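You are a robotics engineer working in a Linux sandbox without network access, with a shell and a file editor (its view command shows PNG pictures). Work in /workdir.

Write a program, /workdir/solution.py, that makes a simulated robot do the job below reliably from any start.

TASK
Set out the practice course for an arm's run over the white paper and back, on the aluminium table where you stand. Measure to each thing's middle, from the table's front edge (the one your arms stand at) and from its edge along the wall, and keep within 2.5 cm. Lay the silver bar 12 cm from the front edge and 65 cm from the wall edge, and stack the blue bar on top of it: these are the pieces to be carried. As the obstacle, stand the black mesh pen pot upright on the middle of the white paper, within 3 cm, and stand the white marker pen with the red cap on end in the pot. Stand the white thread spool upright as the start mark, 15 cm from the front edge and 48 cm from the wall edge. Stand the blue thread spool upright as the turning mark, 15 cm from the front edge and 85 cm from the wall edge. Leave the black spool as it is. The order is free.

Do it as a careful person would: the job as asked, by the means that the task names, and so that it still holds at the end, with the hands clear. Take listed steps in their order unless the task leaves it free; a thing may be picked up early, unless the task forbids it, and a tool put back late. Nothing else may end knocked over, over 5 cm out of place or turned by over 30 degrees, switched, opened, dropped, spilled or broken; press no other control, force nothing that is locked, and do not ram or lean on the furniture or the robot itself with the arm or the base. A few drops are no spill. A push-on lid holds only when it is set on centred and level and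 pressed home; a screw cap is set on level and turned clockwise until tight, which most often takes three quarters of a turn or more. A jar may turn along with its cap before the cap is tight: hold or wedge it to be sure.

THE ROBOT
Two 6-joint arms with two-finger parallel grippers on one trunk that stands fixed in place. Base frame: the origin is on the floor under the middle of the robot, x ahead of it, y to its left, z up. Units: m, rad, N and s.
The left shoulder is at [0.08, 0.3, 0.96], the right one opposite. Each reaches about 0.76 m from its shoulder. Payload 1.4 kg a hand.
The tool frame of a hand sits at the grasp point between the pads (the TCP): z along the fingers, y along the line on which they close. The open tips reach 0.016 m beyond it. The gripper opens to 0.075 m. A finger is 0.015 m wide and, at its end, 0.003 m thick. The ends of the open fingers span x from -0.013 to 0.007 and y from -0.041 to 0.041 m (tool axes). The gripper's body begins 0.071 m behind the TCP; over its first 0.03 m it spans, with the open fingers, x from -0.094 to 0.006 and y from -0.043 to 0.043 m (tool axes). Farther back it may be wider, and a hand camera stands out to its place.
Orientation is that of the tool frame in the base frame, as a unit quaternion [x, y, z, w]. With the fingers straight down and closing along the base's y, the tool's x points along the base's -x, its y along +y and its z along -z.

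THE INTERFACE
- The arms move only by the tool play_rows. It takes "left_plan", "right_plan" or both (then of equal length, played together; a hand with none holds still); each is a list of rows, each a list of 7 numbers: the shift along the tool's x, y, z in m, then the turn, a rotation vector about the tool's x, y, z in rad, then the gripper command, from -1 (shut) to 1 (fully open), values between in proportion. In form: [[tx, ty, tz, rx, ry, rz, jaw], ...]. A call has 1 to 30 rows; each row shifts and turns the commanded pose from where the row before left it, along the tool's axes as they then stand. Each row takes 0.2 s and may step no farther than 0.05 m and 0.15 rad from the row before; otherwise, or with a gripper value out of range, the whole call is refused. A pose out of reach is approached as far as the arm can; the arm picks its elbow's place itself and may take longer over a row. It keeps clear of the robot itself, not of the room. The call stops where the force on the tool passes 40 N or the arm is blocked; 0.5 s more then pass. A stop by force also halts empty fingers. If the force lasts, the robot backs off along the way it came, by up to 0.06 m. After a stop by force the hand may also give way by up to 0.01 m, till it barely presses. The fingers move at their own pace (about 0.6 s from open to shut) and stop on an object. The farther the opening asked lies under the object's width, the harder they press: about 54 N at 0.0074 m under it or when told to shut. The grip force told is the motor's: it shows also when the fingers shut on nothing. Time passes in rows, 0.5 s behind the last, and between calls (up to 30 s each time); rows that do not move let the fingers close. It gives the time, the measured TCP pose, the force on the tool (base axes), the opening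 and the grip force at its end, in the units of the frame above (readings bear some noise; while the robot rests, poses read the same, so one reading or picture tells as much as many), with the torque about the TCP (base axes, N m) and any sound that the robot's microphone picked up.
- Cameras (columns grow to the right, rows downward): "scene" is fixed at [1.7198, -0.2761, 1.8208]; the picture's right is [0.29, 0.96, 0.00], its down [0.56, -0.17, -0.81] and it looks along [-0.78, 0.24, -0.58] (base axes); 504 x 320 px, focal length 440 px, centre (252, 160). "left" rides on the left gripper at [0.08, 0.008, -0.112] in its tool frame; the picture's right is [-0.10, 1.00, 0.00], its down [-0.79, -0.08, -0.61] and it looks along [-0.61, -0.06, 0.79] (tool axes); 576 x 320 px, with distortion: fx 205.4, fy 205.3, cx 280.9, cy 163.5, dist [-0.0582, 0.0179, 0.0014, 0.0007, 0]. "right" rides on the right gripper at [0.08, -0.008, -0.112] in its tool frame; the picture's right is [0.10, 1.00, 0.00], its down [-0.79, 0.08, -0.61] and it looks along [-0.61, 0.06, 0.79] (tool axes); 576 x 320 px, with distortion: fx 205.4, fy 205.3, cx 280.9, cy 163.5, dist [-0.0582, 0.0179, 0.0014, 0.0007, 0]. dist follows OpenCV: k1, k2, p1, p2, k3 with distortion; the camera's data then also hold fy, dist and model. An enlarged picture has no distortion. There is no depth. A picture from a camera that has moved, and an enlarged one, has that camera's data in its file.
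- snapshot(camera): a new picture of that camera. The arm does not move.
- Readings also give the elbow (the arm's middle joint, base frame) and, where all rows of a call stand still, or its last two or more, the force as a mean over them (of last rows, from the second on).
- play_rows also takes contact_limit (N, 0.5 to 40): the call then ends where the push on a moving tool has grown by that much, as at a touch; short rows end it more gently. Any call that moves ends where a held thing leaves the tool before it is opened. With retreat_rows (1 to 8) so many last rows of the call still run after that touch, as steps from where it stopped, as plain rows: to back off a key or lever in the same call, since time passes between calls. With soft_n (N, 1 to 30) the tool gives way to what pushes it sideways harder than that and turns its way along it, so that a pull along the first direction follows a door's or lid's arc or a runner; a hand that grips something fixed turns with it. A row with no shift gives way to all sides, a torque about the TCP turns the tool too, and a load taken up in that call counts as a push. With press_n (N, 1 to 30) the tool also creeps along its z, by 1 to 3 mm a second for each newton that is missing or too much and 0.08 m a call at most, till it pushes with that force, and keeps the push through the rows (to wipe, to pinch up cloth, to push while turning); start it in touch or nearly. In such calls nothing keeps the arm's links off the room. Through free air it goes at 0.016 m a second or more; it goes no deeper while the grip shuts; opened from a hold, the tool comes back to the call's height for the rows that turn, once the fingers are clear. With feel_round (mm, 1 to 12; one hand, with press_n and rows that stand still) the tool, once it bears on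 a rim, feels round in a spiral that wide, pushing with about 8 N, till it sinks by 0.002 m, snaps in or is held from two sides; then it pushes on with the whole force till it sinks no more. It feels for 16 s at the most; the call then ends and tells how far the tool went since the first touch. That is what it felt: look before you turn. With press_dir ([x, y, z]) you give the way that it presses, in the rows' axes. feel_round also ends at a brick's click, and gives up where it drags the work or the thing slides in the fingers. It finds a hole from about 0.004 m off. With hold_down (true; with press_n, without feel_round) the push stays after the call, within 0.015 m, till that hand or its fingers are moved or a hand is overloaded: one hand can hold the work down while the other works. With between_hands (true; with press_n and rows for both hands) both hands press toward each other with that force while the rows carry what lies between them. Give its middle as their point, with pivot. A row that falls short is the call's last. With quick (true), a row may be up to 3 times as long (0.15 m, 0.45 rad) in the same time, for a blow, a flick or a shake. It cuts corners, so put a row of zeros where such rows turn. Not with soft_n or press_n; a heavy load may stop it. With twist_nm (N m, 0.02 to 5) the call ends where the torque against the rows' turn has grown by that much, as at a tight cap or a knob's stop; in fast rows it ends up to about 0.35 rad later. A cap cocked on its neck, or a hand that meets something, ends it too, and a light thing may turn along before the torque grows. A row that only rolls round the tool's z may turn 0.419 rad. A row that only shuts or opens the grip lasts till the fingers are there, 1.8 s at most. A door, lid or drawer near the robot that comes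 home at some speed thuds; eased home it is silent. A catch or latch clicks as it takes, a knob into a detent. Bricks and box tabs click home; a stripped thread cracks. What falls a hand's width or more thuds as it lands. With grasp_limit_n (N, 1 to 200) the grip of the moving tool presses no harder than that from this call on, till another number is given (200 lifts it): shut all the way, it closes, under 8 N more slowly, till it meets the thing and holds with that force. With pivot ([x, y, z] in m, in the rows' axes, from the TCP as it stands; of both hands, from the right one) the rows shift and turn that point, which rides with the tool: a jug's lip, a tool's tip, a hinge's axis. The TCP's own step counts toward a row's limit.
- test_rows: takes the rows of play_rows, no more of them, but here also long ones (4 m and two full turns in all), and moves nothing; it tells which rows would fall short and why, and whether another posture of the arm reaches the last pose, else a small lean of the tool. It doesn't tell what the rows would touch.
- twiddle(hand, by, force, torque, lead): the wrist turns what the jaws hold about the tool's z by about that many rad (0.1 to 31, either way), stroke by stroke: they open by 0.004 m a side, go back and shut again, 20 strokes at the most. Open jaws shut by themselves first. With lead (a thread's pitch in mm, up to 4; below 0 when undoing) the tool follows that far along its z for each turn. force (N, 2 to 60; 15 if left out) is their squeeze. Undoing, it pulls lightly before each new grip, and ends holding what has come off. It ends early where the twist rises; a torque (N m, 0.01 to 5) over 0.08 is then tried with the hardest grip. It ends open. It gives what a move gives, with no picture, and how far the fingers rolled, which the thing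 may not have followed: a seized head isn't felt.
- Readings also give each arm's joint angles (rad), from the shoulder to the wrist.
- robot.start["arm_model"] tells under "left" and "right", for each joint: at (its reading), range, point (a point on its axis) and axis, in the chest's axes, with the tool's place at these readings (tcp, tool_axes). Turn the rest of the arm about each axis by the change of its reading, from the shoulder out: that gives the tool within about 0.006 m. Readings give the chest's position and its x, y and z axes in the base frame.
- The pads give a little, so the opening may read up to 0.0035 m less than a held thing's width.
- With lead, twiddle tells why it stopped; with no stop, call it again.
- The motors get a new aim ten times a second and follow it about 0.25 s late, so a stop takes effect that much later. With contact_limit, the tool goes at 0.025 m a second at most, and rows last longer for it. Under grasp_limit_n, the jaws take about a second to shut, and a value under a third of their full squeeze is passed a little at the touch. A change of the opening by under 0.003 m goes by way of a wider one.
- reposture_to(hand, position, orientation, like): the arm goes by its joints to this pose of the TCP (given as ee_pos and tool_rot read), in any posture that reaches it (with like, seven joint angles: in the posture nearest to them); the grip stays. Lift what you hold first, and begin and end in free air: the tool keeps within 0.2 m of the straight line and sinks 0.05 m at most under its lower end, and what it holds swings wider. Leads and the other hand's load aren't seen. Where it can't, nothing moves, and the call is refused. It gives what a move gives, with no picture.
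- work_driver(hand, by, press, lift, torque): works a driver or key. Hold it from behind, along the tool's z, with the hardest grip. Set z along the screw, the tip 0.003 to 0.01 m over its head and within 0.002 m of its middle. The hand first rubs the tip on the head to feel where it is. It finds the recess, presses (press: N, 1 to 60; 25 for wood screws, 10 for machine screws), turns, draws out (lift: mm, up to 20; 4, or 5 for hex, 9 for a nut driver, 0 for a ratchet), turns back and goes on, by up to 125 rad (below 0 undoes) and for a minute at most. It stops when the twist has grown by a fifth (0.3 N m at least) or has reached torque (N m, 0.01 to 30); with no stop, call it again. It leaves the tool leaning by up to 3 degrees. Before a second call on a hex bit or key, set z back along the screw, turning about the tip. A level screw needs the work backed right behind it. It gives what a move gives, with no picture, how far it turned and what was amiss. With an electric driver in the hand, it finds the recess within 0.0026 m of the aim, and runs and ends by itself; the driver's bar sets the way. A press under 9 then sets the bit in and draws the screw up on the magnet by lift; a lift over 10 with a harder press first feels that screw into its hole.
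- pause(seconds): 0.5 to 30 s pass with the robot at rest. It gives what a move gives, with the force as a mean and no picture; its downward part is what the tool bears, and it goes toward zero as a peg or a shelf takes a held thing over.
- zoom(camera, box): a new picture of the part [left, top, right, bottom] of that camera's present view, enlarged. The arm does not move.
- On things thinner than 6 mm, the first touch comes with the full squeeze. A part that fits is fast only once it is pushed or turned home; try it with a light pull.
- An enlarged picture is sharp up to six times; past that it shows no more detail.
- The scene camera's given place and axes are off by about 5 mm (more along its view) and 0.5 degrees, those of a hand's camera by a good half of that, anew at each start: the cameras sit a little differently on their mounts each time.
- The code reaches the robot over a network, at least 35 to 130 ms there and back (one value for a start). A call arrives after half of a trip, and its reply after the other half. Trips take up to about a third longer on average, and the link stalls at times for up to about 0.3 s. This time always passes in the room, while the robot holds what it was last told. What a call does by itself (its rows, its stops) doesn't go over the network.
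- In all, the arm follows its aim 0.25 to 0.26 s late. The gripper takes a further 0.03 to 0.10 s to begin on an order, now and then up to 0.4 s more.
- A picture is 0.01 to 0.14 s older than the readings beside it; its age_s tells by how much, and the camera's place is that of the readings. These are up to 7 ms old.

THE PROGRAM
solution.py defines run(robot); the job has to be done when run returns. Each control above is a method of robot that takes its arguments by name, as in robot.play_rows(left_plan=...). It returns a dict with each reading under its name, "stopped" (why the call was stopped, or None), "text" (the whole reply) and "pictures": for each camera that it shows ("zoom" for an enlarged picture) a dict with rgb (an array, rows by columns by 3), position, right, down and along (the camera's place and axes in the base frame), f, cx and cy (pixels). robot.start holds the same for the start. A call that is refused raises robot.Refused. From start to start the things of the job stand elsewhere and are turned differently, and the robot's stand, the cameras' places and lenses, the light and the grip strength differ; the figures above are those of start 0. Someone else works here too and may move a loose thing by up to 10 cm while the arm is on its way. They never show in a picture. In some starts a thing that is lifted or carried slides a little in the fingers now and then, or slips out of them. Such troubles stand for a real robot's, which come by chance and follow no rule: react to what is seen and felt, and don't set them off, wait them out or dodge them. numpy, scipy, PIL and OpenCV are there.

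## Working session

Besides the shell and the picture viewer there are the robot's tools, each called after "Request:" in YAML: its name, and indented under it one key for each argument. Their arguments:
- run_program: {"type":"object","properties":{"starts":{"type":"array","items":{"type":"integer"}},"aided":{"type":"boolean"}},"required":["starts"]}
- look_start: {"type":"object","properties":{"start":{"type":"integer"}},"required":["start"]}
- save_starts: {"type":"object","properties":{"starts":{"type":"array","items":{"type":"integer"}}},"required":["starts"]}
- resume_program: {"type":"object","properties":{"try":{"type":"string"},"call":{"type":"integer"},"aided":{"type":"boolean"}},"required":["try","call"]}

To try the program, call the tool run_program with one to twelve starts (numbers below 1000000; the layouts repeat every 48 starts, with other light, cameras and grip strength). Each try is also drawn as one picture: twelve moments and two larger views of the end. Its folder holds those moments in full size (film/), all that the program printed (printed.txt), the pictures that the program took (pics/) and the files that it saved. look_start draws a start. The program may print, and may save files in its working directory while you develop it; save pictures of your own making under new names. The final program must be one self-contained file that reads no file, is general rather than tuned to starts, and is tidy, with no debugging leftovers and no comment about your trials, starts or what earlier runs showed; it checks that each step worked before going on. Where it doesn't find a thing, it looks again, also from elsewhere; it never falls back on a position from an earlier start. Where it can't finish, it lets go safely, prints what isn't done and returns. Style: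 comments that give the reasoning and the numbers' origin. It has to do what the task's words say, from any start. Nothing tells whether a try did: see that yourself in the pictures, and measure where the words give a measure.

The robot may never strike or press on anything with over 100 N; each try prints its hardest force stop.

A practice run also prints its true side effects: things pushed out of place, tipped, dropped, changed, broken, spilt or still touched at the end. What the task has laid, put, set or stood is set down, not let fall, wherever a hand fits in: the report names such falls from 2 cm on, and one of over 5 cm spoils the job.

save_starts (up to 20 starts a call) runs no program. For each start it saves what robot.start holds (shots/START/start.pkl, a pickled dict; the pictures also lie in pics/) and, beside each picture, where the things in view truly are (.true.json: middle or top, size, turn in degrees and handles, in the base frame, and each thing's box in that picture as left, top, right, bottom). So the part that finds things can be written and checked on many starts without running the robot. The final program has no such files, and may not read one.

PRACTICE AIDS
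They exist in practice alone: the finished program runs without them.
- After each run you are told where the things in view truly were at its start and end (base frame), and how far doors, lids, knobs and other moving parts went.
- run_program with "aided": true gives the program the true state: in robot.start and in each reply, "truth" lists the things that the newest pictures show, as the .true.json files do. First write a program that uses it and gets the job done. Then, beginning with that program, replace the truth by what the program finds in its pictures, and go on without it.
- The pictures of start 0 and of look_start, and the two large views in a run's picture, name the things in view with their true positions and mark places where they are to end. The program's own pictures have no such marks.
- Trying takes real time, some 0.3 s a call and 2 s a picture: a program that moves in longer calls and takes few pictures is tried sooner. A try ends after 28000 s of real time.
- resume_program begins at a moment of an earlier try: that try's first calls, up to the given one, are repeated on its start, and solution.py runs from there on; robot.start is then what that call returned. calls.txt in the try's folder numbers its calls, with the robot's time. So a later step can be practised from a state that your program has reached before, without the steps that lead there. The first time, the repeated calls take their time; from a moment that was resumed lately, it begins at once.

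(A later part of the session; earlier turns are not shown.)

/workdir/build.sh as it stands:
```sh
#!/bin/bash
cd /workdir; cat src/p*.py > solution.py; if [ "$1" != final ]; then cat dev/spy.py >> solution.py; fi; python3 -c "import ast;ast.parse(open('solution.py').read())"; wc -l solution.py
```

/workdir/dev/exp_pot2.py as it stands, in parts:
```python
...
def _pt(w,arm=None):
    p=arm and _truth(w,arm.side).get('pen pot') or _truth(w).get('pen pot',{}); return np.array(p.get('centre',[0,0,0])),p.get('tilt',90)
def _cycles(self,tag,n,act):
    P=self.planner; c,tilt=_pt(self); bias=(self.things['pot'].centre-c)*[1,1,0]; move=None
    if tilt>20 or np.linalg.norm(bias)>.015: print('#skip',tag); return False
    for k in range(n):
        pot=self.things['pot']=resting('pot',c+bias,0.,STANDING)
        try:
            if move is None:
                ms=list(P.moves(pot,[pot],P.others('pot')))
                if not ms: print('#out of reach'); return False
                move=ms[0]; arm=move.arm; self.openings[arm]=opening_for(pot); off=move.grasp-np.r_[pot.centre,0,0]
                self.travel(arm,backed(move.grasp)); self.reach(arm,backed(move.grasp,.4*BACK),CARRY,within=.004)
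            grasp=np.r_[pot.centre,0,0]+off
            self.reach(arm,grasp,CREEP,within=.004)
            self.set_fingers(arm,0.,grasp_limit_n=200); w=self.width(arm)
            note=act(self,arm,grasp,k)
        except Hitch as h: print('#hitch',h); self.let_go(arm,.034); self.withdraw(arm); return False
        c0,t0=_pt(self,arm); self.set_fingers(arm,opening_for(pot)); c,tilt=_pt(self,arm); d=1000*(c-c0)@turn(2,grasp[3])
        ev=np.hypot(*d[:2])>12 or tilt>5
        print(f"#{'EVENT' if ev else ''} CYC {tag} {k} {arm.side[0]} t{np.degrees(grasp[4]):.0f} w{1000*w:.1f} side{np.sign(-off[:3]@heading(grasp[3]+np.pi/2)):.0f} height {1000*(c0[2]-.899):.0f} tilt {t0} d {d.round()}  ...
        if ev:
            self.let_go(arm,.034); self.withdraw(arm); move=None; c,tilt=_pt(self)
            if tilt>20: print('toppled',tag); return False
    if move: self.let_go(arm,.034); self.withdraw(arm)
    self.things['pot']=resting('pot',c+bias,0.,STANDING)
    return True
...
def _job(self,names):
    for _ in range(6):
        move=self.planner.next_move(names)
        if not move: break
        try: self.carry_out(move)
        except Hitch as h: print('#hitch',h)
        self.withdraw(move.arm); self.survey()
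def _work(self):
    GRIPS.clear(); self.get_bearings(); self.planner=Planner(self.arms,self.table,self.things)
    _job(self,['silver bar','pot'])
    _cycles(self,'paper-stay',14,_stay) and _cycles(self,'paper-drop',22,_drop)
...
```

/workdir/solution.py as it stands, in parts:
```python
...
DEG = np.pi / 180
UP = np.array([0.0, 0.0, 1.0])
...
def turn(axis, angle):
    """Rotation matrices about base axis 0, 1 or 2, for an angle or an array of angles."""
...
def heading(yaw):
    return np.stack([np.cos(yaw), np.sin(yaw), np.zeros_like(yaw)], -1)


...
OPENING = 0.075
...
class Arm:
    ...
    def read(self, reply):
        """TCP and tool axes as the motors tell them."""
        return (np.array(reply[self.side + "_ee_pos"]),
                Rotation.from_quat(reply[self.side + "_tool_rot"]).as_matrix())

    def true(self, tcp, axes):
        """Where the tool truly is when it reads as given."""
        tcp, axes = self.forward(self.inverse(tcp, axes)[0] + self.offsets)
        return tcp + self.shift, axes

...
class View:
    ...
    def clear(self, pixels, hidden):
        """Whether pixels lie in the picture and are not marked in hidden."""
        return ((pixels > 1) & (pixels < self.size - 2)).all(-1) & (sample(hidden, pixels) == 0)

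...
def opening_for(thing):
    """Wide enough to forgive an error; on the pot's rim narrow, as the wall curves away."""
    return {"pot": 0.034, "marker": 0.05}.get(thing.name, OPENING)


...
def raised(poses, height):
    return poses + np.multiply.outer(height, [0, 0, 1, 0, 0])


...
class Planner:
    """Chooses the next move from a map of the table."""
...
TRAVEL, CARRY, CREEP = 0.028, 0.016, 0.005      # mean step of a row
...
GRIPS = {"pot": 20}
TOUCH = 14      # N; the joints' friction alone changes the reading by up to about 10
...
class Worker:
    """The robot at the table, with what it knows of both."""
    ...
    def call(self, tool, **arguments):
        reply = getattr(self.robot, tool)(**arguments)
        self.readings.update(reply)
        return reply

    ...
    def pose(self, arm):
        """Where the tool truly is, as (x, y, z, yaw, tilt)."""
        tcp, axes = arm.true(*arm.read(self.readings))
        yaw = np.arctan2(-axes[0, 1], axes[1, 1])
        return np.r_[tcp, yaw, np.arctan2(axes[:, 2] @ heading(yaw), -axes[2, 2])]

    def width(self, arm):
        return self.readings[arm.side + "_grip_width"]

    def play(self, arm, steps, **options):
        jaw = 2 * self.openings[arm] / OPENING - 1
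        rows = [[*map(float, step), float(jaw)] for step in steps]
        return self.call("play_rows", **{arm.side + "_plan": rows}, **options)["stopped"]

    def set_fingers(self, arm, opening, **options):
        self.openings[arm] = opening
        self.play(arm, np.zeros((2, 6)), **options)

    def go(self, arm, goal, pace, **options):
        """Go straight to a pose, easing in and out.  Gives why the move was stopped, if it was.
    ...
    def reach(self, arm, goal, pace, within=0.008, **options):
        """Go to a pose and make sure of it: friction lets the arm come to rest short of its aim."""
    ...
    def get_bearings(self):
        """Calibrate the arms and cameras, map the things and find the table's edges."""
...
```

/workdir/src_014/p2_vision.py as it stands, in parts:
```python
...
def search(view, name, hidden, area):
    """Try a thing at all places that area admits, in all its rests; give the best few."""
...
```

```bash
cd /workdir; grep -h "RAMP\|CYC\|hitch" runs/021*/dbg.txt | cut -c1-100
```

```text
#   RAMP n1 move 0.0 to 0.0: w6.6 g57.9 dt 0.9 pot h14 tilt 1
#   RAMP n10 move 0 to 4.6: w7.0 g23.7 dt 2.7 pot h12 tilt 1
#   RAMP n8 move 0 to 6.6: w7.4 g7.1 dt 2.4 pot h11 tilt 1
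#   RAMP n8 move 0 to 8.6: w7.6 g0.1 dt 2.8 pot h0 tilt 0
# CYC ramp 0 r t50 w6.6 side1 height 0 tilt 0 d [0. 0. 0.] tilt 0 
#   RAMP n1 move 0.0 to 0.0: w5.9 g58.0 dt 0.8 pot h14 tilt 1
#   RAMP n10 move 0.0002 to 3.9: w5.9 g24.1 dt 2.8 pot h10 tilt 1
#   RAMP n8 move 0.0002 to 5.9: w6.6 g12.0 dt 2.3 pot h16 tilt 1
#   RAMP n8 move 0.0002 to 7.9: w8.7 g0.0 dt 3.3 pot h0 tilt 0
# CYC ramp 1 r t50 w5.9 side1 height 0 tilt 0 d [0. 0. 0.] tilt 0 
#   RAMP n1 move 0.0 to 0.0: w5.7 g57.7 dt 0.8 pot h7 tilt 1
#   RAMP n2 move 0 to 1.7: w5.9 g35.6 dt 1.2 pot h7 tilt 1
#   RAMP n2 move 0 to 2.4: w6.0 g29.6 dt 1.1 pot h5 tilt 2
#   RAMP n2 move 0 to 3.1: w6.0 g28.9 dt 1.2 pot h5 tilt 2
#   RAMP n2 move 0 to 3.8: w5.6 g18.0 dt 1.2 pot h7 tilt 1
#   RAMP n2 move 0 to 4.5: w5.9 g11.9 dt 1.2 pot h7 tilt 1
#   RAMP n2 move 0 to 5.2: w5.9 g12.5 dt 1.1 pot h7 tilt 1
#   RAMP n2 move 0 to 5.9: w5.8 g1.0 dt 1.7 pot h0 tilt 0
#   RAMP n2 move 0 to 6.6: w5.8 g1.0 dt 1.2 pot h0 tilt 0
#   RAMP n2 move 0 to 7.3: w8.0 g0.1 dt 1.1 pot h0 tilt 0
#   RAMP n2 move 0 to 8.0: w8.0 g0.1 dt 1.2 pot h0 tilt 0
#   RAMP n2 move 0 to 8.7: w8.0 g0.0 dt 1.2 pot h0 tilt 0
# CYC ramp 2 r t50 w5.9 side1 height 0 tilt 0 d [0. 0. 0.] tilt 0 
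#   RAMP n1 move 0.0 to 0.0: w6.1 g57.9 dt 0.8 pot h15 tilt 2
#   RAMP n2 move 0.0002 to 2.1: w6.2 g36.3 dt 1.2 pot h6 tilt 2
#   RAMP n2 move 0.0002 to 2.8: w6.2 g29.6 dt 1.2 pot h1 tilt 2
#   RAMP n2 move 0.0002 to 3.5: w6.3 g23.3 dt 1.3 pot h4 tilt 2
#   RAMP n2 move 0.0002 to 4.2: w6.7 g17.5 dt 1.1 pot h1 tilt 2
#   RAMP n2 move 0.0002 to 4.9: w6.7 g18.1 dt 1.2 pot h16 tilt 3
#   RAMP n2 move 0.0002 to 5.6: w6.8 g7.6 dt 1.2 pot h14 tilt 2
#   RAMP n2 move 0.0002 to 6.3: w6.5 g0.1 dt 1.7 pot h0 tilt 0
#   RAMP n2 move 0.0002 to 7.0: w6.5 g0.1 dt 1.2 pot h0 tilt 0
#   RAMP n2 move 0.0002 to 7.7: w8.5 g0.0 dt 1.2 pot h0 tilt 0
#   RAMP n2 move 0.0002 to 8.4: w8.5 g0.1 dt 1.1 pot h0 tilt 0
#   RAMP n2 move 0.0002 to 9.1: w8.5 g0.1 dt 1.2 pot h0 tilt 0
# CYC ramp 3 r t50 w7.0 side1 height 0 tilt 0 d [0. 0. 0.] tilt 0 
#   RAMP n1 move 0.0 to 0.0: w6.6 g58.0 dt 0.8 pot h20 tilt 3
#   RAMP lim 12 w7.1 g14.5 pot h17 tilt 3
#   RAMP lim 5 w7.4 g7.2 pot h10 tilt 3
#   RAMP lim 2 w7.4 g6.1 pot h24 tilt 4
#   RAMP lim 1 w7.4 g5.8 pot h17 tilt 4
# CYC ramp 4 r t50 w6.6 side1 height 17 tilt 4 d [  1.   2. -17.] tilt 0 
#   RAMP n1 move 0.0 to 0.0: w7.0 g57.2 dt 0.8 pot h11 tilt 0
#   RAMP n10 move 0 to 5.0: w7.1 g17.7 dt 2.7 pot h11 tilt 1
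#   RAMP n8 move 0 to 7.0: w7.6 g7.9 dt 2.3 pot h12 tilt 1
#   RAMP n8 move 0 to 9.0: w8.1 g0.0 dt 2.5 pot h0 tilt 0
# CYC ramp 0 r t55 w7.0 side1 height 0 tilt 0 d [0. 0. 0.] tilt 0 
#   RAMP n1 move 0.0 to 0.0: w7.7 g57.0 dt 0.8 pot h14 tilt 1
#   RAMP n10 move 0.0002 to 5.7: w8.3 g23.8 dt 2.7 pot h15 tilt 2
#   RAMP n8 move 0.0002 to 7.7: w8.2 g12.4 dt 2.3 pot h15 tilt 2
#   RAMP n8 move 0.0002 to 9.7: w9.4 g0.1 dt 3.3 pot h0 tilt 0
# CYC ramp 1 r t55 w7.7 side1 height 0 tilt 0 d [0. 0. 0.] tilt 0 
#   RAMP n1 move 0.0 to 0.0: w6.2 g57.1 dt 0.8 pot h9 tilt 2
#   RAMP n2 move 0 to 2.2: w6.3 g34.5 dt 1.1 pot h10 tilt 2
#   RAMP n2 move 0 to 2.9: w6.4 g29.2 dt 1.1 pot h11 tilt 2
#   RAMP n2 move 0 to 3.6: w6.4 g23.5 dt 1.1 pot h13 tilt 2
#   RAMP n2 move 0 to 4.3: w6.5 g17.3 dt 1.1 pot h13 tilt 2
#   RAMP n2 move 0 to 5.0: w6.6 g11.9 dt 1.1 pot h13 tilt 2
#   RAMP n2 move 0 to 5.7: w7.1 g7.0 dt 1.1 pot h13 tilt 1
#   RAMP n2 move 0 to 6.4: w6.2 g0.1 dt 1.6 pot h0 tilt 0
#   RAMP n2 move 0 to 7.1: w6.2 g0.0 dt 1.1 pot h0 tilt 0
#   RAMP n2 move 0 to 7.8: w8.5 g0.1 dt 1.1 pot h0 tilt 0
#   RAMP n2 move 0 to 8.5: w8.5 g0.0 dt 1.2 pot h0 tilt 0
#   RAMP n2 move 0 to 9.2: w8.5 g0.0 dt 1.0 pot h0 tilt 0
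# CYC ramp 2 r t55 w6.2 side1 height 0 tilt 0 d [0. 0. 0.] tilt 0 
#   RAMP n1 move 0.0 to 0.0: w6.1 g57.1 dt 0.8 pot h18 tilt 2
#   RAMP n2 move 0.0002 to 2.1: w6.0 g34.7 dt 1.1 pot h18 tilt 2
#   RAMP n2 move 0.0002 to 2.8: w6.1 g28.6 dt 1.0 pot h19 tilt 2
#   RAMP n2 move 0.0002 to 3.5: w6.1 g23.4 dt 1.2 pot h19 tilt 2
#   RAMP n2 move 0.0002 to 4.2: w6.4 g17.1 dt 1.1 pot h19 tilt 1
#   RAMP n2 move 0.0002 to 4.9: w6.5 g12.8 dt 1.1 pot h21 tilt 1
#   RAMP n2 move 0.0002 to 5.6: w6.5 g12.9 dt 1.1 pot h21 tilt 1
#   RAMP n2 move 0.0002 to 6.3: w6.5 g0.1 dt 1.6 pot h0 tilt 0
#   RAMP n2 move 0.0002 to 7.0: w6.5 g0.1 dt 1.1 pot h0 tilt 0
#   RAMP n2 move 0.0002 to 7.7: w6.5 g0.1 dt 1.1 pot h0 tilt 0
#   RAMP n2 move 0.0002 to 8.4: w6.5 g0.3 dt 1.1 pot h0 tilt 0
#   RAMP n2 move 0.0002 to 9.1: w9.1 g0.0 dt 1.1 pot h0 tilt 0
# CYC ramp 3 r t55 w6.1 side1 height 0 tilt 0 d [0. 0. 0.] tilt 0 
#   RAMP n1 move 0.0 to 0.0: w6.5 g57.0 dt 0.8 pot h9 tilt 0
#   RAMP lim 12 w7.3 g13.6 pot h6 tilt 0
#   RAMP lim 5 w7.1 g6.9 pot h6 tilt 1
#   RAMP lim 2 w7.1 g6.0 pot h6 tilt 1
#   RAMP lim 1 w7.1 g6.0 pot h6 tilt 1
# CYC ramp 4 r t55 w6.7 side1 height 6 tilt 1 d [ 5. -2. -6.] tilt 0 
```

```bash
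cd /workdir; python3 - <<'E'
s=open('dev/exp_pot2.py').read()
s=s[:s.index('def _work(self):')]
s=s.replace("""c0,t0=_pt(self,arm); self.set_fingers(arm,opening_for(pot)); c,tilt=_pt(self,arm);""","""c0,t0=_pt(self,arm); h0=self.pose(arm); _cage(self,arm); c1,t1=_pt(self,arm); h1=self.pose(arm); self.set_fingers(arm,opening_for(pot)); c,tilt=_pt(self,arm); note+=f" caged {(1000*(c1-c0)@turn(2,grasp[3])).round()}/{t1} hand {(1000*(h1-h0)[:3]@turn(2,grasp[3])).round()} {1000*(self.pose(arm)-h1)[2]:.0f}";""")
s+='''
def _cage(self,arm):
    w=self.width(arm); ops=np.repeat(w+.0035*np.arange(1,5),(4,2,2,2))
    self.call('play_rows',**{arm.side+'_plan':[[0,0,0,0,0,0,float(2*o/OPENING-1)] for o in ops]})
def _lower1(self, arm, place):
    start = height = self.pose(arm)[2]
    step, owed, halts = 0.01, 0.0, 0; log=[]
    for _ in range(28):
        before = height
        stopped = self.go(arm, np.r_[place[:2], before - step, place[3:]], CREEP, contact_limit=TOUCH)
        height = self.pose(arm)[2]
        followed = (before - height) / step; log.append(f"{10*followed:.0f}"+'s'*bool(stopped))
        owed = 0.0 if stopped else owed * (followed < 0.15) + step * (1 - followed)
        halts = halts + 1 if followed < 0.15 else 0
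        enough = 5 if start - height < 0.004 else 3 if height > place[2] + 0.007 else 1
        if halts >= enough or height < place[2] - 0.012:
            break
    self.go(arm, raised(self.pose(arm), max(owed-.005, 0)), CREEP)
    return f"L1 low {1000*(height - place[2]):.0f} back {1000*(self.pose(arm)[2]-height):.0f} "+','.join(log)
def _lower2(self, arm, place):
    log=[]
    for _ in range(2):
        before=self.pose(arm); t=self.readings['time']
        down=-UP@arm.true(*arm.read(self.readings))[1]
        st=self.play(arm,np.zeros((12,6)),press_n=2,press_dir=[float(x) for x in down])
        log.append(f"{(1000*(self.pose(arm)-before)[:3]@turn(2,place[3])).round()} {self.readings['time']-t:.1f}s {(st or '')[:40]}")
        if _==0: print('#',self.readings['text'][:400].replace('\\n',' '))
        if self.pose(arm)[2]<place[2]+.004: break
    return f"L2 low {1000*(self.pose(arm)[2] - place[2]):.0f} "+','.join(log)
def _setdown(self,arm,grasp,k):
    lean=(0,0,4,4,0,0,8,8)[k%8]*DEG
    self.reach(arm,raised(grasp,.028),CARRY,within=.007)
    place=grasp+np.r_[0,0,.04*np.sin(lean)-.09*(1-np.cos(lean)),0,lean]-np.r_[.09*np.sin(lean)*heading(grasp[3]),0,0]
    self.reach(arm,raised(place,.028),CARRY,within=.003)
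    return f"lean {lean/DEG:.0f} "+(_lower1,_lower2)[k%2](self,arm,place)
def _work(self):
    GRIPS.clear(); self.get_bearings(); self.planner=Planner(self.arms,self.table,self.things)
    _job(self,['silver bar','pot'])
    _cycles(self,'cage',16,_setdown)
_lg=Worker.let_go
def _let_go(self,arm,op):
    if self.openings[arm]==0 and self.width(arm)<.012: _cage(self,arm)
    _lg(self,arm,op)
Worker.let_go=_let_go
Worker.work=_work; _W['m']=None
_peek=lambda *a:None
'''
open('dev/exp_pot4.py','w').write(s)
E
./build.sh; cat dev/exp_pot4.py >> solution.py; python3 -m py_compile solution.py
```

```text
1800 solution.py
```

Request:
run_program:
  starts: [1,11,29,3,49,59,18,6]
  aided: true

```text
start 1: the program ran to its end; ended at 408 s after 328 calls; force stops 0; side effects: none; picture: runs/022_start1/film.png
truly, at the start (base frame, m): raw aluminium bar middle [0.667, 0.05, 0.863], turned -87.0 degrees; aluminium table top top [0.822, 0.096, 0.85], turned -90.0 degrees; finished anodised bar middle [0.544, 0.287, 0.862], turned 40.0 degrees; pen pot middle [0.598, -0.197, 0.899], turned -89.0 degrees; sheet of paper middle [0.668, 0.052, 0.85]; marker pen middle [0.381, 0.201, 0.859], turned -148.0 degrees; part-used thread spool middle [0.41, -0.114, 0.895], turned 13.0 degrees; part-used thread spool middle [0.468, -0.236, 0.895], turned -15.0 degrees; thread spool middle [0.597, 0.445, 0.895], turned -90.0 degrees; computer plug middle [0.38, -0.6, 0.838], turned -90.0 degrees; power lead middle [0.586, -0.601, 0.836]
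truly, at the end (base frame, m): raw aluminium bar middle [0.433, 0.041, 0.862], turned -90.0 degrees; aluminium table top top [0.822, 0.096, 0.85], turned -90.0 degrees; finished anodised bar middle [0.544, 0.287, 0.862], turned 40.0 degrees; pen pot middle [0.72, -0.006, 0.899], turned -78.0 degrees; sheet of paper middle [0.642, 0.02, 0.85]; marker pen middle [0.381, 0.201, 0.859], turned -148.0 degrees; part-used thread spool middle [0.41, -0.114, 0.895], turned 13.0 degrees; part-used thread spool middle [0.468, -0.236, 0.895], turned -15.0 degrees; computer plug middle [0.38, -0.6, 0.838], turned -90.0 degrees
truly, parts that move: main switch turns from 0 (shut) to 90 (open) degrees: 90 at the start, 90 to 90 on the way, 90 at the end; feeder ram slides from 0 (shut) to 124 (open) mm: 0 at the start, 0 to 0 on the way, 0 at the end
Not in place: blue bar, white spool, pot, blue spool, marker

start 11: the program ran to its end; ended at 529 s after 404 calls; force stops 0; side effects: paper was pushed out of place; picture: runs/022_start11/film.png
truly, at the start (base frame, m): raw aluminium bar middle [0.668, 0.096, 0.863], turned -87.0 degrees; aluminium table top top [0.822, 0.146, 0.85], turned -90.0 degrees; finished anodised bar middle [0.585, 0.362, 0.862], turned -63.0 degrees; pen pot middle [0.582, -0.187, 0.899], turned -173.0 degrees; sheet of paper middle [0.668, 0.102, 0.85]; marker pen middle [0.431, 0.158, 0.859], turned -162.0 degrees; part-used thread spool middle [0.404, -0.024, 0.895], turned -115.0 degrees; part-used thread spool middle [0.433, -0.249, 0.895], turned 110.0 degrees; computer plug middle [0.38, -0.55, 0.838], turned -90.0 degrees; thread spool middle [0.597, 0.495, 0.895], turned -90.0 degrees; main switch middle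 [0.22, 0.58, 0.748], turned to 90.0 degrees (shut 0.0, open 90.0); power lead middle [0.586, -0.551, 0.836]; keyboard lead middle [0.624, -0.603, 0.82]
truly, at the end (base frame, m): raw aluminium bar middle [0.43, 0.092, 0.863], turned -89.0 degrees; aluminium table top top [0.822, 0.146, 0.85], turned -90.0 degrees; finished anodised bar middle [0.585, 0.362, 0.862], turned -63.0 degrees; pen pot middle [0.63, 0.115, 0.899], turned -112.0 degrees; sheet of paper middle [0.602, 0.111, 0.85]; marker pen middle [0.43, 0.161, 0.859], turned -153.0 degrees; part-used thread spool middle [0.404, -0.024, 0.895], turned -115.0 degrees; part-used thread spool middle [0.433, -0.249, 0.895], turned 110.0 degrees; computer plug middle [0.38, -0.55, 0.838], turned -90.0 degrees; main switch middle [0.22, 0.58, 0.748], turned to 90.0 degrees (shut 0.0, open 90.0)
truly, parts that move: main switch turns from 0 (shut) to 90 (open) degrees: 90 at the start, 90 to 90 on the way, 90 at the end
Not in place: blue bar, white spool, pot, blue spool, marker

start 29: the program ran to its end; ended at 795 s after 634 calls; force stops 0; side effects: paper was pushed out of place; picture: runs/022_start29/film.png
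truly, at the start (base frame, m): raw aluminium bar middle [0.665, 0.049, 0.863], turned -87.0 degrees; aluminium table top top [0.822, 0.096, 0.85], turned -90.0 degrees; finished anodised bar middle [0.592, 0.272, 0.862], turned 58.0 degrees; pen pot middle [0.604, -0.2, 0.899], turned 179.0 degrees; sheet of paper middle [0.668, 0.052, 0.85]; marker pen middle [0.419, 0.142, 0.859], turned 32.0 degrees; part-used thread spool middle [0.422, -0.067, 0.895], turned -139.0 degrees; part-used thread spool middle [0.48, -0.215, 0.895], turned -43.0 degrees; thread spool middle [0.597, 0.445, 0.895], turned -90.0 degrees; computer plug middle [0.38, -0.6, 0.838], turned -90.0 degrees; power lead middle [0.586, -0.601, 0.836]; keyboard lead middle [0.624, -0.653, 0.82]
truly, at the end (base frame, m): raw aluminium bar middle [0.428, 0.047, 0.862], turned -90.0 degrees; aluminium table top top [0.822, 0.096, 0.85], turned -90.0 degrees; finished anodised bar middle [0.592, 0.272, 0.862], turned 58.0 degrees; pen pot middle [0.539, 0.129, 0.899], turned 145.0 degrees; sheet of paper middle [0.589, 0.095, 0.85]; marker pen middle [0.419, 0.142, 0.859], turned 32.0 degrees; part-used thread spool middle [0.422, -0.067, 0.895], turned -139.0 degrees; part-used thread spool middle [0.48, -0.215, 0.895], turned -43.0 degrees; computer plug middle [0.38, -0.6, 0.838], turned -90.0 degrees
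truly, parts that move: main switch turns from 0 (shut) to 90 (open) degrees: 90 at the start, 90 to 90 on the way, 90 at the end; feeder ram slides from 0 (shut) to 124 (open) mm: 0 at the start, 0 to 0 on the way, 0 at the end
Not in place: blue bar, white spool, pot, blue spool, marker

start 3: the program ran to its end; ended at 560 s after 436 calls; force stops 0; side effects: paper was pushed out of place; picture: runs/022_start3/film.png
truly, at the start (base frame, m): raw aluminium bar middle [0.67, 0.096, 0.863], turned -87.0 degrees; aluminium table top top [0.822, 0.146, 0.85], turned -90.0 degrees; finished anodised bar middle [0.557, 0.392, 0.862], turned -83.0 degrees; pen pot middle [0.559, -0.186, 0.899], turned -172.0 degrees; sheet of paper middle [0.668, 0.102, 0.85]; marker pen middle [0.423, 0.233, 0.859], turned 70.0 degrees; part-used thread spool middle [0.432, -0.074, 0.895], turned 25.0 degrees; part-used thread spool middle [0.448, -0.351, 0.895], turned -12.0 degrees; computer plug middle [0.38, -0.55, 0.838], turned -90.0 degrees; thread spool middle [0.597, 0.495, 0.895], turned -90.0 degrees; main switch middle [0.22, 0.58, 0.748], turned to 90.0 degrees (shut 0.0, open 90.0); power lead middle [0.586, -0.551, 0.836]; keyboard lead middle [0.624, -0.603, 0.82]
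truly, at the end (base frame, m): raw aluminium bar middle [0.431, 0.095, 0.862], turned -89.0 degrees; aluminium table top top [0.822, 0.146, 0.85], turned -90.0 degrees; finished anodised bar middle [0.557, 0.392, 0.862], turned -83.0 degrees; pen pot middle [0.575, 0.074, 0.899], turned -12.0 degrees; sheet of paper middle [0.606, 0.064, 0.85]; marker pen middle [0.423, 0.233, 0.859], turned 70.0 degrees; part-used thread spool middle [0.432, -0.074, 0.895], turned 25.0 degrees; part-used thread spool middle [0.448, -0.351, 0.895], turned -12.0 degrees; computer plug middle [0.38, -0.55, 0.838], turned -90.0 degrees; main switch middle [0.22, 0.58, 0.748], turned to 90.0 degrees (shut 0.0, open 90.0)
truly, parts that move: main switch turns from 0 (shut) to 90 (open) degrees: 90 at the start, 90 to 90 on the way, 90 at the end
Not in place: blue bar, white spool, pot, blue spool, marker

start 49: the program ran to its end; ended at 541 s after 416 calls; force stops 0; side effects: paper was pushed out of place; picture: runs/022_start49/film.png
truly, at the start (base frame, m): raw aluminium bar middle [0.667, 0.05, 0.863], turned -87.0 degrees; aluminium table top top [0.822, 0.096, 0.85], turned -90.0 degrees; finished anodised bar middle [0.544, 0.287, 0.862], turned 40.0 degrees; pen pot middle [0.598, -0.197, 0.899], turned -89.0 degrees; sheet of paper middle [0.668, 0.052, 0.85]; marker pen middle [0.381, 0.201, 0.859], turned -148.0 degrees; part-used thread spool middle [0.41, -0.114, 0.895], turned 13.0 degrees; part-used thread spool middle [0.468, -0.236, 0.895], turned -15.0 degrees; thread spool middle [0.597, 0.445, 0.895], turned -90.0 degrees; computer plug middle [0.38, -0.6, 0.838], turned -90.0 degrees; power lead middle [0.586, -0.601, 0.836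]
truly, at the end (base frame, m): raw aluminium bar middle [0.432, 0.038, 0.863], turned -90.0 degrees; aluminium table top top [0.822, 0.096, 0.85], turned -90.0 degrees; finished anodised bar middle [0.544, 0.287, 0.863], turned 40.0 degrees; pen pot middle [0.641, 0.102, 0.899], turned 11.0 degrees; sheet of paper middle [0.621, 0.078, 0.851]; marker pen middle [0.381, 0.201, 0.859], turned -148.0 degrees; part-used thread spool middle [0.41, -0.114, 0.895], turned 13.0 degrees; part-used thread spool middle [0.468, -0.236, 0.895], turned -15.0 degrees; computer plug middle [0.38, -0.6, 0.838], turned -90.0 degrees
truly, parts that move: main switch turns from 0 (shut) to 90 (open) degrees: 90 at the start, 90 to 90 on the way, 90 at the end; feeder ram slides from 0 (shut) to 124 (open) mm: 0 at the start, 0 to 0 on the way, 0 at the end
Not in place: blue bar, white spool, pot, blue spool, marker

start 59: the program ran to its end; ended at 525 s after 416 calls; force stops 0; side effects: paper was pushed out of place; picture: runs/022_start59/film.png
truly, at the start (base frame, m): raw aluminium bar middle [0.668, 0.096, 0.863], turned -87.0 degrees; aluminium table top top [0.822, 0.146, 0.85], turned -90.0 degrees; finished anodised bar middle [0.585, 0.362, 0.862], turned -63.0 degrees; pen pot middle [0.582, -0.187, 0.899], turned -173.0 degrees; sheet of paper middle [0.668, 0.102, 0.85]; marker pen middle [0.431, 0.158, 0.859], turned -162.0 degrees; part-used thread spool middle [0.404, -0.024, 0.895], turned -115.0 degrees; part-used thread spool middle [0.433, -0.249, 0.895], turned 110.0 degrees; computer plug middle [0.38, -0.55, 0.838], turned -90.0 degrees; thread spool middle [0.597, 0.495, 0.895], turned -90.0 degrees; main switch middle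 [0.22, 0.58, 0.748], turned to 90.0 degrees (shut 0.0, open 90.0); power lead middle [0.586, -0.551, 0.836]; keyboard lead middle [0.624, -0.603, 0.82]
truly, at the end (base frame, m): raw aluminium bar middle [0.433, 0.09, 0.862], turned -90.0 degrees; aluminium table top top [0.822, 0.146, 0.85], turned -90.0 degrees; finished anodised bar middle [0.585, 0.362, 0.862], turned -63.0 degrees; pen pot middle [0.645, 0.077, 0.899], turned -134.0 degrees; sheet of paper middle [0.596, 0.083, 0.85]; marker pen middle [0.43, 0.159, 0.859], turned -159.0 degrees; part-used thread spool middle [0.404, -0.024, 0.895], turned -115.0 degrees; part-used thread spool middle [0.433, -0.249, 0.895], turned 110.0 degrees; computer plug middle [0.38, -0.55, 0.838], turned -90.0 degrees; main switch middle [0.22, 0.58, 0.748], turned to 90.0 degrees (shut 0.0, open 90.0)
truly, parts that move: main switch turns from 0 (shut) to 90 (open) degrees: 90 at the start, 90 to 90 on the way, 90 at the end; feeder ram slides from 0 (shut) to 124 (open) mm: 0 at the start, 0 to 0 on the way, 0 at the end
Not in place: blue bar, white spool, pot, blue spool, marker

start 18: the program ran to its end; ended at 577 s after 435 calls; force stops 0; side effects: paper was pushed out of place; picture: runs/022_start18/film.png
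truly, at the start (base frame, m): raw aluminium bar middle [0.663, 0.093, 0.863], turned -88.0 degrees; aluminium table top top [0.822, 0.146, 0.85], turned -90.0 degrees; finished anodised bar middle [0.621, 0.372, 0.862], turned -28.0 degrees; pen pot middle [0.68, -0.159, 0.899], turned -179.0 degrees; sheet of paper middle [0.668, 0.102, 0.85]; marker pen middle [0.446, 0.161, 0.859], turned 98.0 degrees; part-used thread spool middle [0.413, -0.125, 0.895], turned -22.0 degrees; part-used thread spool middle [0.452, -0.335, 0.895], turned 123.0 degrees; computer plug middle [0.38, -0.55, 0.838], turned -90.0 degrees; thread spool middle [0.597, 0.495, 0.895], turned -90.0 degrees; power lead middle [0.586, -0.551, 0.836]; keyboard lead middle [0.624, -0.603, 0.82]
truly, at the end (base frame, m): raw aluminium bar middle [0.433, 0.087, 0.863], turned -91.0 degrees; aluminium table top top [0.822, 0.146, 0.85], turned -90.0 degrees; finished anodised bar middle [0.621, 0.372, 0.862], turned -28.0 degrees; pen pot middle [0.602, 0.032, 0.899], turned -20.0 degrees; sheet of paper middle [0.595, 0.102, 0.85]; marker pen middle [0.429, 0.381, 0.859], turned 22.0 degrees; part-used thread spool middle [0.413, -0.125, 0.895], turned -22.0 degrees; part-used thread spool middle [0.452, -0.335, 0.895], turned 123.0 degrees; computer plug middle [0.38, -0.55, 0.838], turned -90.0 degrees
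truly, parts that move: main switch turns from 0 (shut) to 90 (open) degrees: 90 at the start, 90 to 90 on the way, 90 at the end
Not in place: blue bar, white spool, pot, blue spool, marker

start 6: the program ran to its end; ended at 616 s after 447 calls; force stops 0; side effects: none; picture: runs/022_start6/film.png
truly, at the start (base frame, m): raw aluminium bar middle [0.663, 0.104, 0.863], turned -88.0 degrees; aluminium table top top [0.822, 0.146, 0.85], turned -90.0 degrees; finished anodised bar middle [0.608, 0.304, 0.862], turned 141.0 degrees; pen pot middle [0.681, -0.122, 0.899], turned -6.0 degrees; sheet of paper middle [0.668, 0.102, 0.85]; marker pen middle [0.473, 0.206, 0.859], turned -91.0 degrees; part-used thread spool middle [0.411, -0.128, 0.895], turned 35.0 degrees; part-used thread spool middle [0.467, -0.346, 0.895], turned -102.0 degrees; computer plug middle [0.38, -0.55, 0.838], turned -90.0 degrees; thread spool middle [0.597, 0.495, 0.895], turned -90.0 degrees; power lead middle [0.586, -0.551, 0.836]; keyboard lead middle [0.624, -0.603, 0.82]
truly, at the end (base frame, m): raw aluminium bar middle [0.431, 0.093, 0.862], turned -90.0 degrees; aluminium table top top [0.822, 0.146, 0.85], turned -90.0 degrees; finished anodised bar middle [0.608, 0.304, 0.862], turned 141.0 degrees; pen pot middle [0.572, 0.127, 0.899], turned 110.0 degrees; sheet of paper middle [0.619, 0.114, 0.85]; marker pen middle [0.472, 0.206, 0.859], turned -91.0 degrees; part-used thread spool middle [0.411, -0.128, 0.895], turned 35.0 degrees; part-used thread spool middle [0.467, -0.346, 0.895], turned -102.0 degrees; computer plug middle [0.38, -0.55, 0.838], turned -90.0 degrees
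truly, parts that move: main switch turns from 0 (shut) to 90 (open) degrees: 90 at the start, 90 to 90 on the way, 90 at the end; feeder ram slides from 0 (shut) to 124 (open) mm: 0 at the start, 0 to 0 on the way, 0 at the end
Not in place: blue bar, white spool, pot, blue spool, marker
```

```bash
cd /workdir; grep -h "CYC" runs/022*/dbg.txt | wc -l;  grep -h "EVENT\|hitch\|skip\|out of" runs/022*/dbg.txt; echo; grep -h "CYC" runs/022_start1/dbg.txt runs/022_start18/dbg.txt| cut -c12-
```

```text
121
#EVENT CYC cage 2 l t55 w7.7 side-1 height 5 tilt 8 d [21.  9.  1.] tilt 11 lean 4 L1 low -0 back 0 13s,5,9,4,0 caged [21.  5.  2.]/13 hand [ 0. -0.  0.] 0
#hitch the left arm stays 0.012 m off its aim
#EVENT CYC cage 7 l t50 w7.5 side1 height 8 tilt 15 d [-15.  -3.  -8.] tilt 0 lean 8 L2 low 2 [  3.  -1. -15.] 3.0s ,[ 6. -1. -8.] 3.0s  caged [-15.  -3.  -8.]/0 hand [-1.  0. -6.] -0
#hitch no longer where it was: paper
#hitch no longer where it was: paper
#EVENT CYC cage 2 l t40 w6.1 side1 height 5 tilt 8 d [-13.  -3.  -5.] tilt 0 lean 4 L1 low -4 back 0 3,9,4,6,7,0 caged [-13.  -3.  -5.]/0 hand [-3.  0. -1.] 0
#EVENT CYC cage 6 l t35 w5.5 side-1 height 6 tilt 10 d [-14.   2.  -6.] tilt 0 lean 8 L1 low -1 back -1 6,5,3,11,2,-0 caged [-14.   2.  -6.]/0 hand [-5. -1. -2.] -1
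#EVENT CYC cage 7 l t50 w7.3 side1 height 8 tilt 14 d [-15.  -5.  -8.] tilt 0 lean 8 L2 low 2 [  0.   1. -20.] 3.0s ,[ 6.  0. -4.] 2.9s  caged [-15.  -5.  -8.]/0 hand [-1.  1. -7.] -1
#EVENT CYC cage 14 l t40 w5.9 side1 height 6 tilt 10 d [-12.  -2.  -6.] tilt 0 lean 8 L1 low -1 back 1 9,5,6,4,7,-0 caged [-12.  -2.  -6.]/0 hand [-3.  0. -2.] -0
#EVENT CYC cage 15 l t50 w7.0 side-1 height 8 tilt 13 d [-12.  -1.  -8.] tilt 0 lean 8 L2 low 4 [  2.  -2. -16.] 3.0s ,[ 5. -1. -6.] 3.1s  caged [-12.  -1.  -8.]/0 hand [ 1. -0.  0.] -2
#hitch no longer where it was: pot
#hitch the left arm was stopped: stopped in row 13 (left hand): the held thing left the tool; the commanded pose is now the measured one
#EVENT CYC cage 6 l t50 w6.6 side-1 height 9 tilt 15 d [-14.  -0.  -9.] tilt 0 lean 8 L1 low 6 back 0 9,2,9,5,-0 caged [-14.  -0.  -9.]/0 hand [1. 0. 3.] -0

0 l t55 w6.6 side-1 height 2 tilt 3 d [ 0.  0. -2.] tilt 0 lean 0 L1 low 1 back -1 6s,17s,3s,-1 caged [ 0.  0. -2.]/0 hand [-2. -1. -2.] -1
1 l t55 w5.8 side-1 height 2 tilt 3 d [ 0.  0. -2.] tilt 0 lean 0 L2 low 4 [  4.  -0. -23.] 3.0s  caged [ 0.  0. -2.]/0 hand [2. 0. 2.] 0
cage 2 l t55 w7.7 side-1 height 5 tilt 8 d [21.  9.  1.] tilt 11 lean 4 L1 low -0 back 0 13s,5,9,4,0 caged [21.  5.  2.]/13 hand [ 0. -0.  0.] 0
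3 l t60 w6.0 side1 height 5 tilt 7 d [-2.  0. -5.] tilt 0 lean 4 L2 low 2 [  2.  -1. -19.] 3.0s ,[  5.  -1. -10.] 2.9s  caged [-2.  0. -5.]/0 hand [ 0.  1. -3.] 1
4 l t60 w6.9 side1 height 2 tilt 3 d [ 0. -1. -2.] tilt 0 lean 0 L1 low 2 back 0 7s,9s,11,0s caged [ 0. -1. -2.]/0 hand [-0.  0. -0.] -0
5 l t60 w7.2 side1 height 2 tilt 3 d [-1. -2. -2.] tilt 0 lean 0 L2 low -1 [  6.  -1. -29.] 3.0s  caged [-1. -2. -2.]/0 hand [ 0.  1. -0.] 0
6 l t60 w6.7 side1 height 8 tilt 13 d [-7.  2. -8.] tilt 0 lean 8 L1 low -4 back 0 10,3,8,-0,8,3,0 caged [-7.  2. -8.]/0 hand [-0.  0.  1.] -0
7 l t60 w5.6 side1 height 7 tilt 12 d [ 2. -3. -7.] tilt 0 lean 8 L2 low 2 [  2.  -1. -10.] 2.9s ,[  5.  -1. -14.] 3.0s  caged [ 2. -3. -7.]/0 hand [ 0. -0. -1.] -0
8 l t60 w6.3 side1 height 1 tilt 2 d [-1. -0. -1.] tilt 0 lean 0 L1 low 1 back -0 13s,8s,4s,3s,-0s caged [-1. -0. -1.]/0 hand [0. 1. 0.] 0
0 l t50 w8.2 side1 height 1 tilt 1 d [ 0. -1. -1.] tilt 0 lean 0 L1 low -1 back 0 5,10,3,9,-0 caged [ 0. -1. -1.]/0 hand [ 1. -0.  0.] 0
1 l t50 w7.5 side1 height 3 tilt 4 d [-2.  0. -3.] tilt 0 lean 0 L2 low 2 [  6.  -2. -21.] 3.1s  caged [-2.  0. -3.]/0 hand [ 0.  1. -1.] 0
2 l t50 w7.2 side1 height 4 tilt 5 d [-2. -1. -4.] tilt 0 lean 4 L1 low -0 back -0 5,9,3,5,4,-0 caged [-2. -1. -4.]/0 hand [1. 1. 0.] 1
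3 l t50 w6.8 side1 height 6 tilt 9 d [-9. -2. -6.] tilt 0 lean 4 L2 low 1 [  2.  -3. -21.] 3.0s ,[ 5. -1. -9.] 3.0s  caged [-9. -2. -6.]/0 hand [ 1. -0. -2.] -2
4 l t50 w8.0 side1 height 3 tilt 4 d [-3. -1. -3.] tilt 0 lean 0 L1 low 2 back -0 7s,5,10,7,-1 caged [-3. -1. -3.]/0 hand [-3.  1. -2.] -1
5 l t50 w6.3 side1 height 1 tilt 1 d [ 0. -1. -1.] tilt 0 lean 0 L2 low 3 [  4.  -2. -21.] 3.0s  caged [ 0. -1. -1.]/0 hand [0. 0. 0.] 0
6 l t50 w6.5 side1 height 6 tilt 10 d [-4. -3. -6.] tilt 0 lean 8 L1 low 1 back 0 3,4,5,8,4,-0 caged [-4. -3. -6.]/0 hand [-1.  1. -1.] 0
7 l t50 w6.1 side1 height 8 tilt 14 d [-6. -1. -8.] tilt 0 lean 8 L2 low 1 [  2.  -2. -18.] 3.1s ,[ 5. -1. -8.] 3.0s  caged [-6. -1. -8.]/0 hand [ 2. -1. -0.] -1
8 l t50 w7.5 side1 height 4 tilt 3 d [ 2.  1. -4.] tilt 0 lean 0 L1 low 1 back -0 5,8,10,1 caged [ 2.  1. -4.]/0 hand [3. 0. 3.] 0
9 l t50 w6.4 side1 height 3 tilt 4 d [-0. -2. -3.] tilt 0 lean 0 L2 low 5 [  3.  -3. -22.] 3.1s ,[ 7. -1. -2.] 3.0s  caged [-0. -2. -3.]/0 hand [-1. -0. -2.] -0
10 l t50 w6.9 side1 height 6 tilt 11 d [-4. -3. -6.] tilt 0 lean 4 L1 low 2 back -0 4,2,7,9,5,-1 caged [-4. -3. -6.]/0 hand [-3.  1. -1.] -0
11 l t50 w6.5 side1 height 7 tilt 11 d [-8. -4. -7.] tilt 0 lean 4 L2 low 2 [  2.  -2. -21.] 3.0s ,[ 5. -1. -7.] 3.1s  caged [-8. -4. -7.]/0 hand [ 0. -1. -1.] -0
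12 l t50 w7.7 side1 height 3 tilt 3 d [ 2. -0. -3.] tilt 0 lean 0 L1 low 2 back 2 7,8,7,5,1 caged [ 2. -0. -3.]/0 hand [ 2. -1.  5.] 0
13 l t50 w7.3 side1 height 1 tilt 1 d [ 0.  0. -1.] tilt 0 lean 0 L2 low 4 [  4.  -2. -22.] 3.1s  caged [ 0.  0. -1.]/0 hand [ 2. -0.  0.] 0
14 l t50 w7.8 side1 height 5 tilt 8 d [-1. -1. -5.] tilt 0 lean 8 L1 low 1 back -0 6,2,4,9,5,0 caged [-1. -1. -5.]/0 hand [-2.  0. -1.] -0
15 l t50 w6.9 side1 height 7 tilt 12 d [-5. -3. -7.] tilt 0 lean 8 L2 low 1 [  2.  -4. -18.] 3.0s ,[ 7. -2. -8.] 3.0s  caged [-5. -3. -7.]/0 hand [ 0.  0. -1.] -0
```

```bash
cd /workdir; python3 - <<'E'
import re,glob,numpy as np
R=[]
for f in glob.glob('runs/022*/dbg.txt'):
    for l in open(f):
        m=re.search(r'height (\S+) tilt (\S+) d .* lean (\d) L(\d) low (\S+) (?:back (\S+))?.* hand \[([^\]]*)\] (\S+)',l)
        if m: R.append([float(m[4]),float(m[3]),float(m[2]),float(m[1])-(40*np.sin(np.radians(float(m[2])))-49*(1-np.cos(np.radians(float(m[2]))))),float(m[5]),float(m[6] or 0),float(m[7].split()[2])])
R=np.array(R)
for L in (1,2):
    r=R[R[:,0]==L]; print('L',L,len(r))
    for n,c in (('extra tilt',r[:,2]-r[:,1]),('edge gap',r[:,3]),('low',r[:,4]),('back',r[:,5]),('hand dz',r[:,6])): print('  ',n,np.percentile(c,[0,10,50,90,100]).round(1))
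E
grep -l "left the tool" runs/022*/dbg.txt; grep -B6 -A12 "left the tool" $(grep -l "left the tool" runs/022*/dbg.txt) | cut -c1-170 | head -40; grep -B14 "no longer where it was: paper" runs/022*/dbg.txt | cut -c1-190 | head -16
```

```text
L 1 61
   extra tilt [0. 1. 3. 5. 9.]
   edge gap [-0.7 -0.5 -0.   0.6  2. ]
   low [-4. -2.  1.  3.  6.]
   back [-1. -1.  0.  0.  2.]
   hand dz [-2. -2.  0.  3.  5.]
L 2 60
   extra tilt [1.  1.  3.5 8.  9. ]
   edge gap [-0.7 -0.7 -0.   0.7  5.3]
   low [-3. -1.  2.  4. 13.]
   back [0. 0. 0. 0. 0.]
   hand dz [-7. -4. -0.  2.  4.]
runs/022_start6/dbg.txt
  #44 l go [0.64  0.103 0.897] y2 t50 err(ahead,side,up)[ 1.8 -0.2 -0.4] [-0.1  0.1] F[ 4.9 -3.1  0.7] w74.9 g0  
  #45 l go [0.652 0.104 0.87 ] y2 t50 err(ahead,side,up)[-2.2 -0.2  0.3] [ 0.2 -0.1] F[-11.9   4.8  -0.9] w74.9 g0  
  #46 l fingers 0.000 200 -> w24.7 grip 56.8 z0.8724 F[-2.6  0.3  0.8]
  #47 l go [0.646 0.104 0.897] y2 t50 err(ahead,side,up)[  0.7   1.7 -21.9] [-0.  -1.4] F[ 3.4 -1.6 -4.5] w24.7 g57  
  #48 l go [0.646 0.104 0.897] y2 t50 err(ahead,side,up)[ -6.8   2.2 -11.5] [-0.4 -2.4] F[ 2.4 -0.1 -2.7] w24.7 g57  
  #49 l go [0.646 0.104 0.897] y2 t50 err(ahead,side,up)[-3.6  1.6 -0.9] [ 0.  -0.9] F[ 5.  -2.7 -3.4] w24.7 g57  
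  #50 l go [0.419 0.093 0.898] y0 t50 err(ahead,side,up)[63.   0.8 12. ] [0.5 3.4] F[-5.2  4.4  0.1] w0.0 g39 stopped in row 13 (left hand): the held thing left the tool;
  #52 l fingers 0.075  -> w75.2 grip 0.0 z0.9105 F[-2.7  0.8 -0.2]
  #53 l go [0.482 0.094 0.938] y1 t54 err(ahead,side,up)[ 0.7 -0.3 -8.2] [ 0.1 -1. ] F[-0.7  0.4 -2.5] w75.2 g0  
  #54 l go [0.482 0.094 0.938] y1 t54 err(ahead,side,up)[0.4 0.6 1.3] [-0.2 -0. ] F[ 2.6 -0.6 -1.2] w75.2 g0  
  #55 l go [0.448 0.094 0.977] y1 t54 err(ahead,side,up)[ 0.  -1.4  2.9] [-0.5  0.5] F[-0.6  1.8 -1.2] w75.2 g0  
#hitch the left arm was stopped: stopped in row 13 (left hand): the held thing left the tool; the commanded pose is now the measured one
  #56 l go [0.436 0.093 1.03 ] y-3 t49 err(ahead,side,up)[-2.4 -0.4 -5.9] [ 0.5 -0.3] F[-3.1  2.3 -4.2] w75.2 g0  
  #57 l go [0.168 0.468 1.03 ] y57 t15 err(ahead,side,up)[ 0.7 -1.5  3.3] [-0.1  0.2] F[ 0.8 -3.5 -2.8] w75.2 g0  
  #64 l go [0.37 0.26 1.03] y-12 t15 err(ahead,side,up)[-2.1  1.8  2.2] [0.7 0.2] F[-6.6  1.4 -4.3] w75.2 g0  
  #66 l go [0.43 0.31 1.03] y-58 t25 err(ahead,side,up)[ 1.8 -0.2  0.7] [-0.3  0.1] F[-5.  -1.7 -2.6] w75.2 g0  
  #68 l go [0.52 0.17 1.03] y-18 t40 err(ahead,side,up)[-1.7  0.5 -0.8] [-0.4 -0.5] F[-8.4  3.2 -4.9] w75.2 g0  
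  #70 l go [0.39 0.12 1.03] y28 t25 err(ahead,side,up)[ 1.6 -1.6 -0.1] [-0.2  0.1] F[1.6 0.5 1. ] w75.2 g0  
  #72 l go [0.39 0.06 1.03] y-33 t24 err(ahead,side,up)[-0.5  0.9  0.4] [0.8 0. ] F[-5.3  2.8 -3.7] w75.2 g0  
  #74 l go [0.168 0.468 1.03 ] y57 t15 err(ahead,side,up)[-1.3 -3.2 -4.6] [-0.7 -0.7] F[ 0.2 -2.2 -1.2] w75.2 g0  
  #75 r go [ 0.37 -0.26  1.03] y12 t15 err(ahead,side,up)[-0.1 -1.7 -0.6] [-0.6  0.1] F[-3.9 -0.5 -2.6] w74.9 g0  
  #77 r go [ 0.43 -0.31  1.03] y58 t25 err(ahead,side,up)[1.4 2.7 1.7] [ 0.4 -0.1] F[-5.9  2.4 -4.5] w74.9 g0  
  #79 r go [ 0.52 -0.17  1.03] y18 t40 err(ahead,side,up)[-2.9 -0.1 -0.2] [ 0.5 -0.5] F[-4.8 -2.1 -3.2] w74.9 g0  
  #81 r go [ 0.39 -0.12  1.03] y-28 t25 err(ahead,side,up)[ 3.8  2.4 -1. ] [-0.2  0.3] F[ 0.3 -0.8  0.1] w74.9 g0  
runs/022_start29/dbg.txt-  #57 l go [0.427 0.047 0.898] y0 t53 err(ahead,side,up)[-0.1  1.1 -0. ] [-0.1  0.4] F[ 1.2 -1.  -3.2] w24.4 g60  
runs/022_start29/dbg.txt-  #67 l go [0.427 0.047 0.898] y0 t53 err(ahead,side,up)[-1.9  1.3 -1.2] [ 0.3 -0.1] F[ 0.1  0.7 -3.3] w24.4 g60  
runs/022_start29/dbg.txt-  #68 l go [0.657 0.048 0.897] y2 t53 err(ahead,side,up)[-1.8 -3.2 14.2] [0.1 0.1] F[-9.1  4.5 -3.1] w24.4 g60  
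runs/022_start29/dbg.txt-  #69 l go [0.657 0.048 0.897] y2 t53 err(ahead,side,up)[ 1.  -1.4  4. ] [-0.3 -0. ] F[-3.   0.4 -1.1] w24.4 g60  
runs/022_start29/dbg.txt-  #70 l go [0.658 0.047 0.891] y2 t52 err(ahead,side,up)[-5.3  1.1 -8.8] [-0.2 -1.5] F[-3.2  2.7 -1.6] w24.4 g60 stopped in row 4 (left hand): the force on the tool 
runs/022_start29/dbg.txt-  #71 l go [0.658 0.047 0.872] y2 t52 err(ahead,side,up)[-2.5 -0.9 -0.1] [-0.3 -0.8] F[-5.3  2.4 -0.8] w24.4 g60  CL
runs/022_start29/dbg.txt-  #72 l go [0.658 0.047 0.862] y2 t52 err(ahead,side,up)[ 4.1 -2.8  8.4] [-0.1  1.1] F[ 1.1 -0.7  0.3] w24.4 g60  CL
runs/022_start29/dbg.txt-  #73 l go [0.658 0.047 0.86 ] y2 t52 err(ahead,side,up)[ 7.4 -3.5 10.8] [0.1 3. ] F[-8.5  4.3  0.9] w24.4 g60  CL
runs/022_start29/dbg.txt-  #74 l go [0.666 0.043 0.89 ] y2 t55 err(ahead,side,up)[ -7.2   4.8 -19.1] [-0.2 -3. ] F[-7.5  4.6 -1.1] w24.4 g60  
runs/022_start29/dbg.txt-  #74 LOWERED 1.5
runs/022_start29/dbg.txt-  #75 l fingers 0.075  -> w74.5 grip 0.0 z0.8763 F[-1.9  2.   0.3]
runs/022_start29/dbg.txt-  #76 l go [0.661 0.047 0.904] y2 t53 err(ahead,side,up)[ -0.4   0.2 -12.2] [-0.1 -0.5] F[-6.7  4.3 -3. ] w74.5 g0  
runs/022_start29/dbg.txt-  #77 l go [0.661 0.047 0.904] y2 t53 err(ahead,side,up)[ 0.  -0.  -0.9] [ 0.3 -0.1] F[-1.   0.5 -2.7] w74.5 g0  
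runs/022_start29/dbg.txt-  #78 l go [0.627 0.046 0.943] y2 t53 err(ahead,side,up)[3.  1.2 6. ] [-0.1  0.7] F[ 8.1 -4.1  0.4] w74.5 g0  
runs/022_start29/dbg.txt:#hitch no longer where it was: paper
--
```

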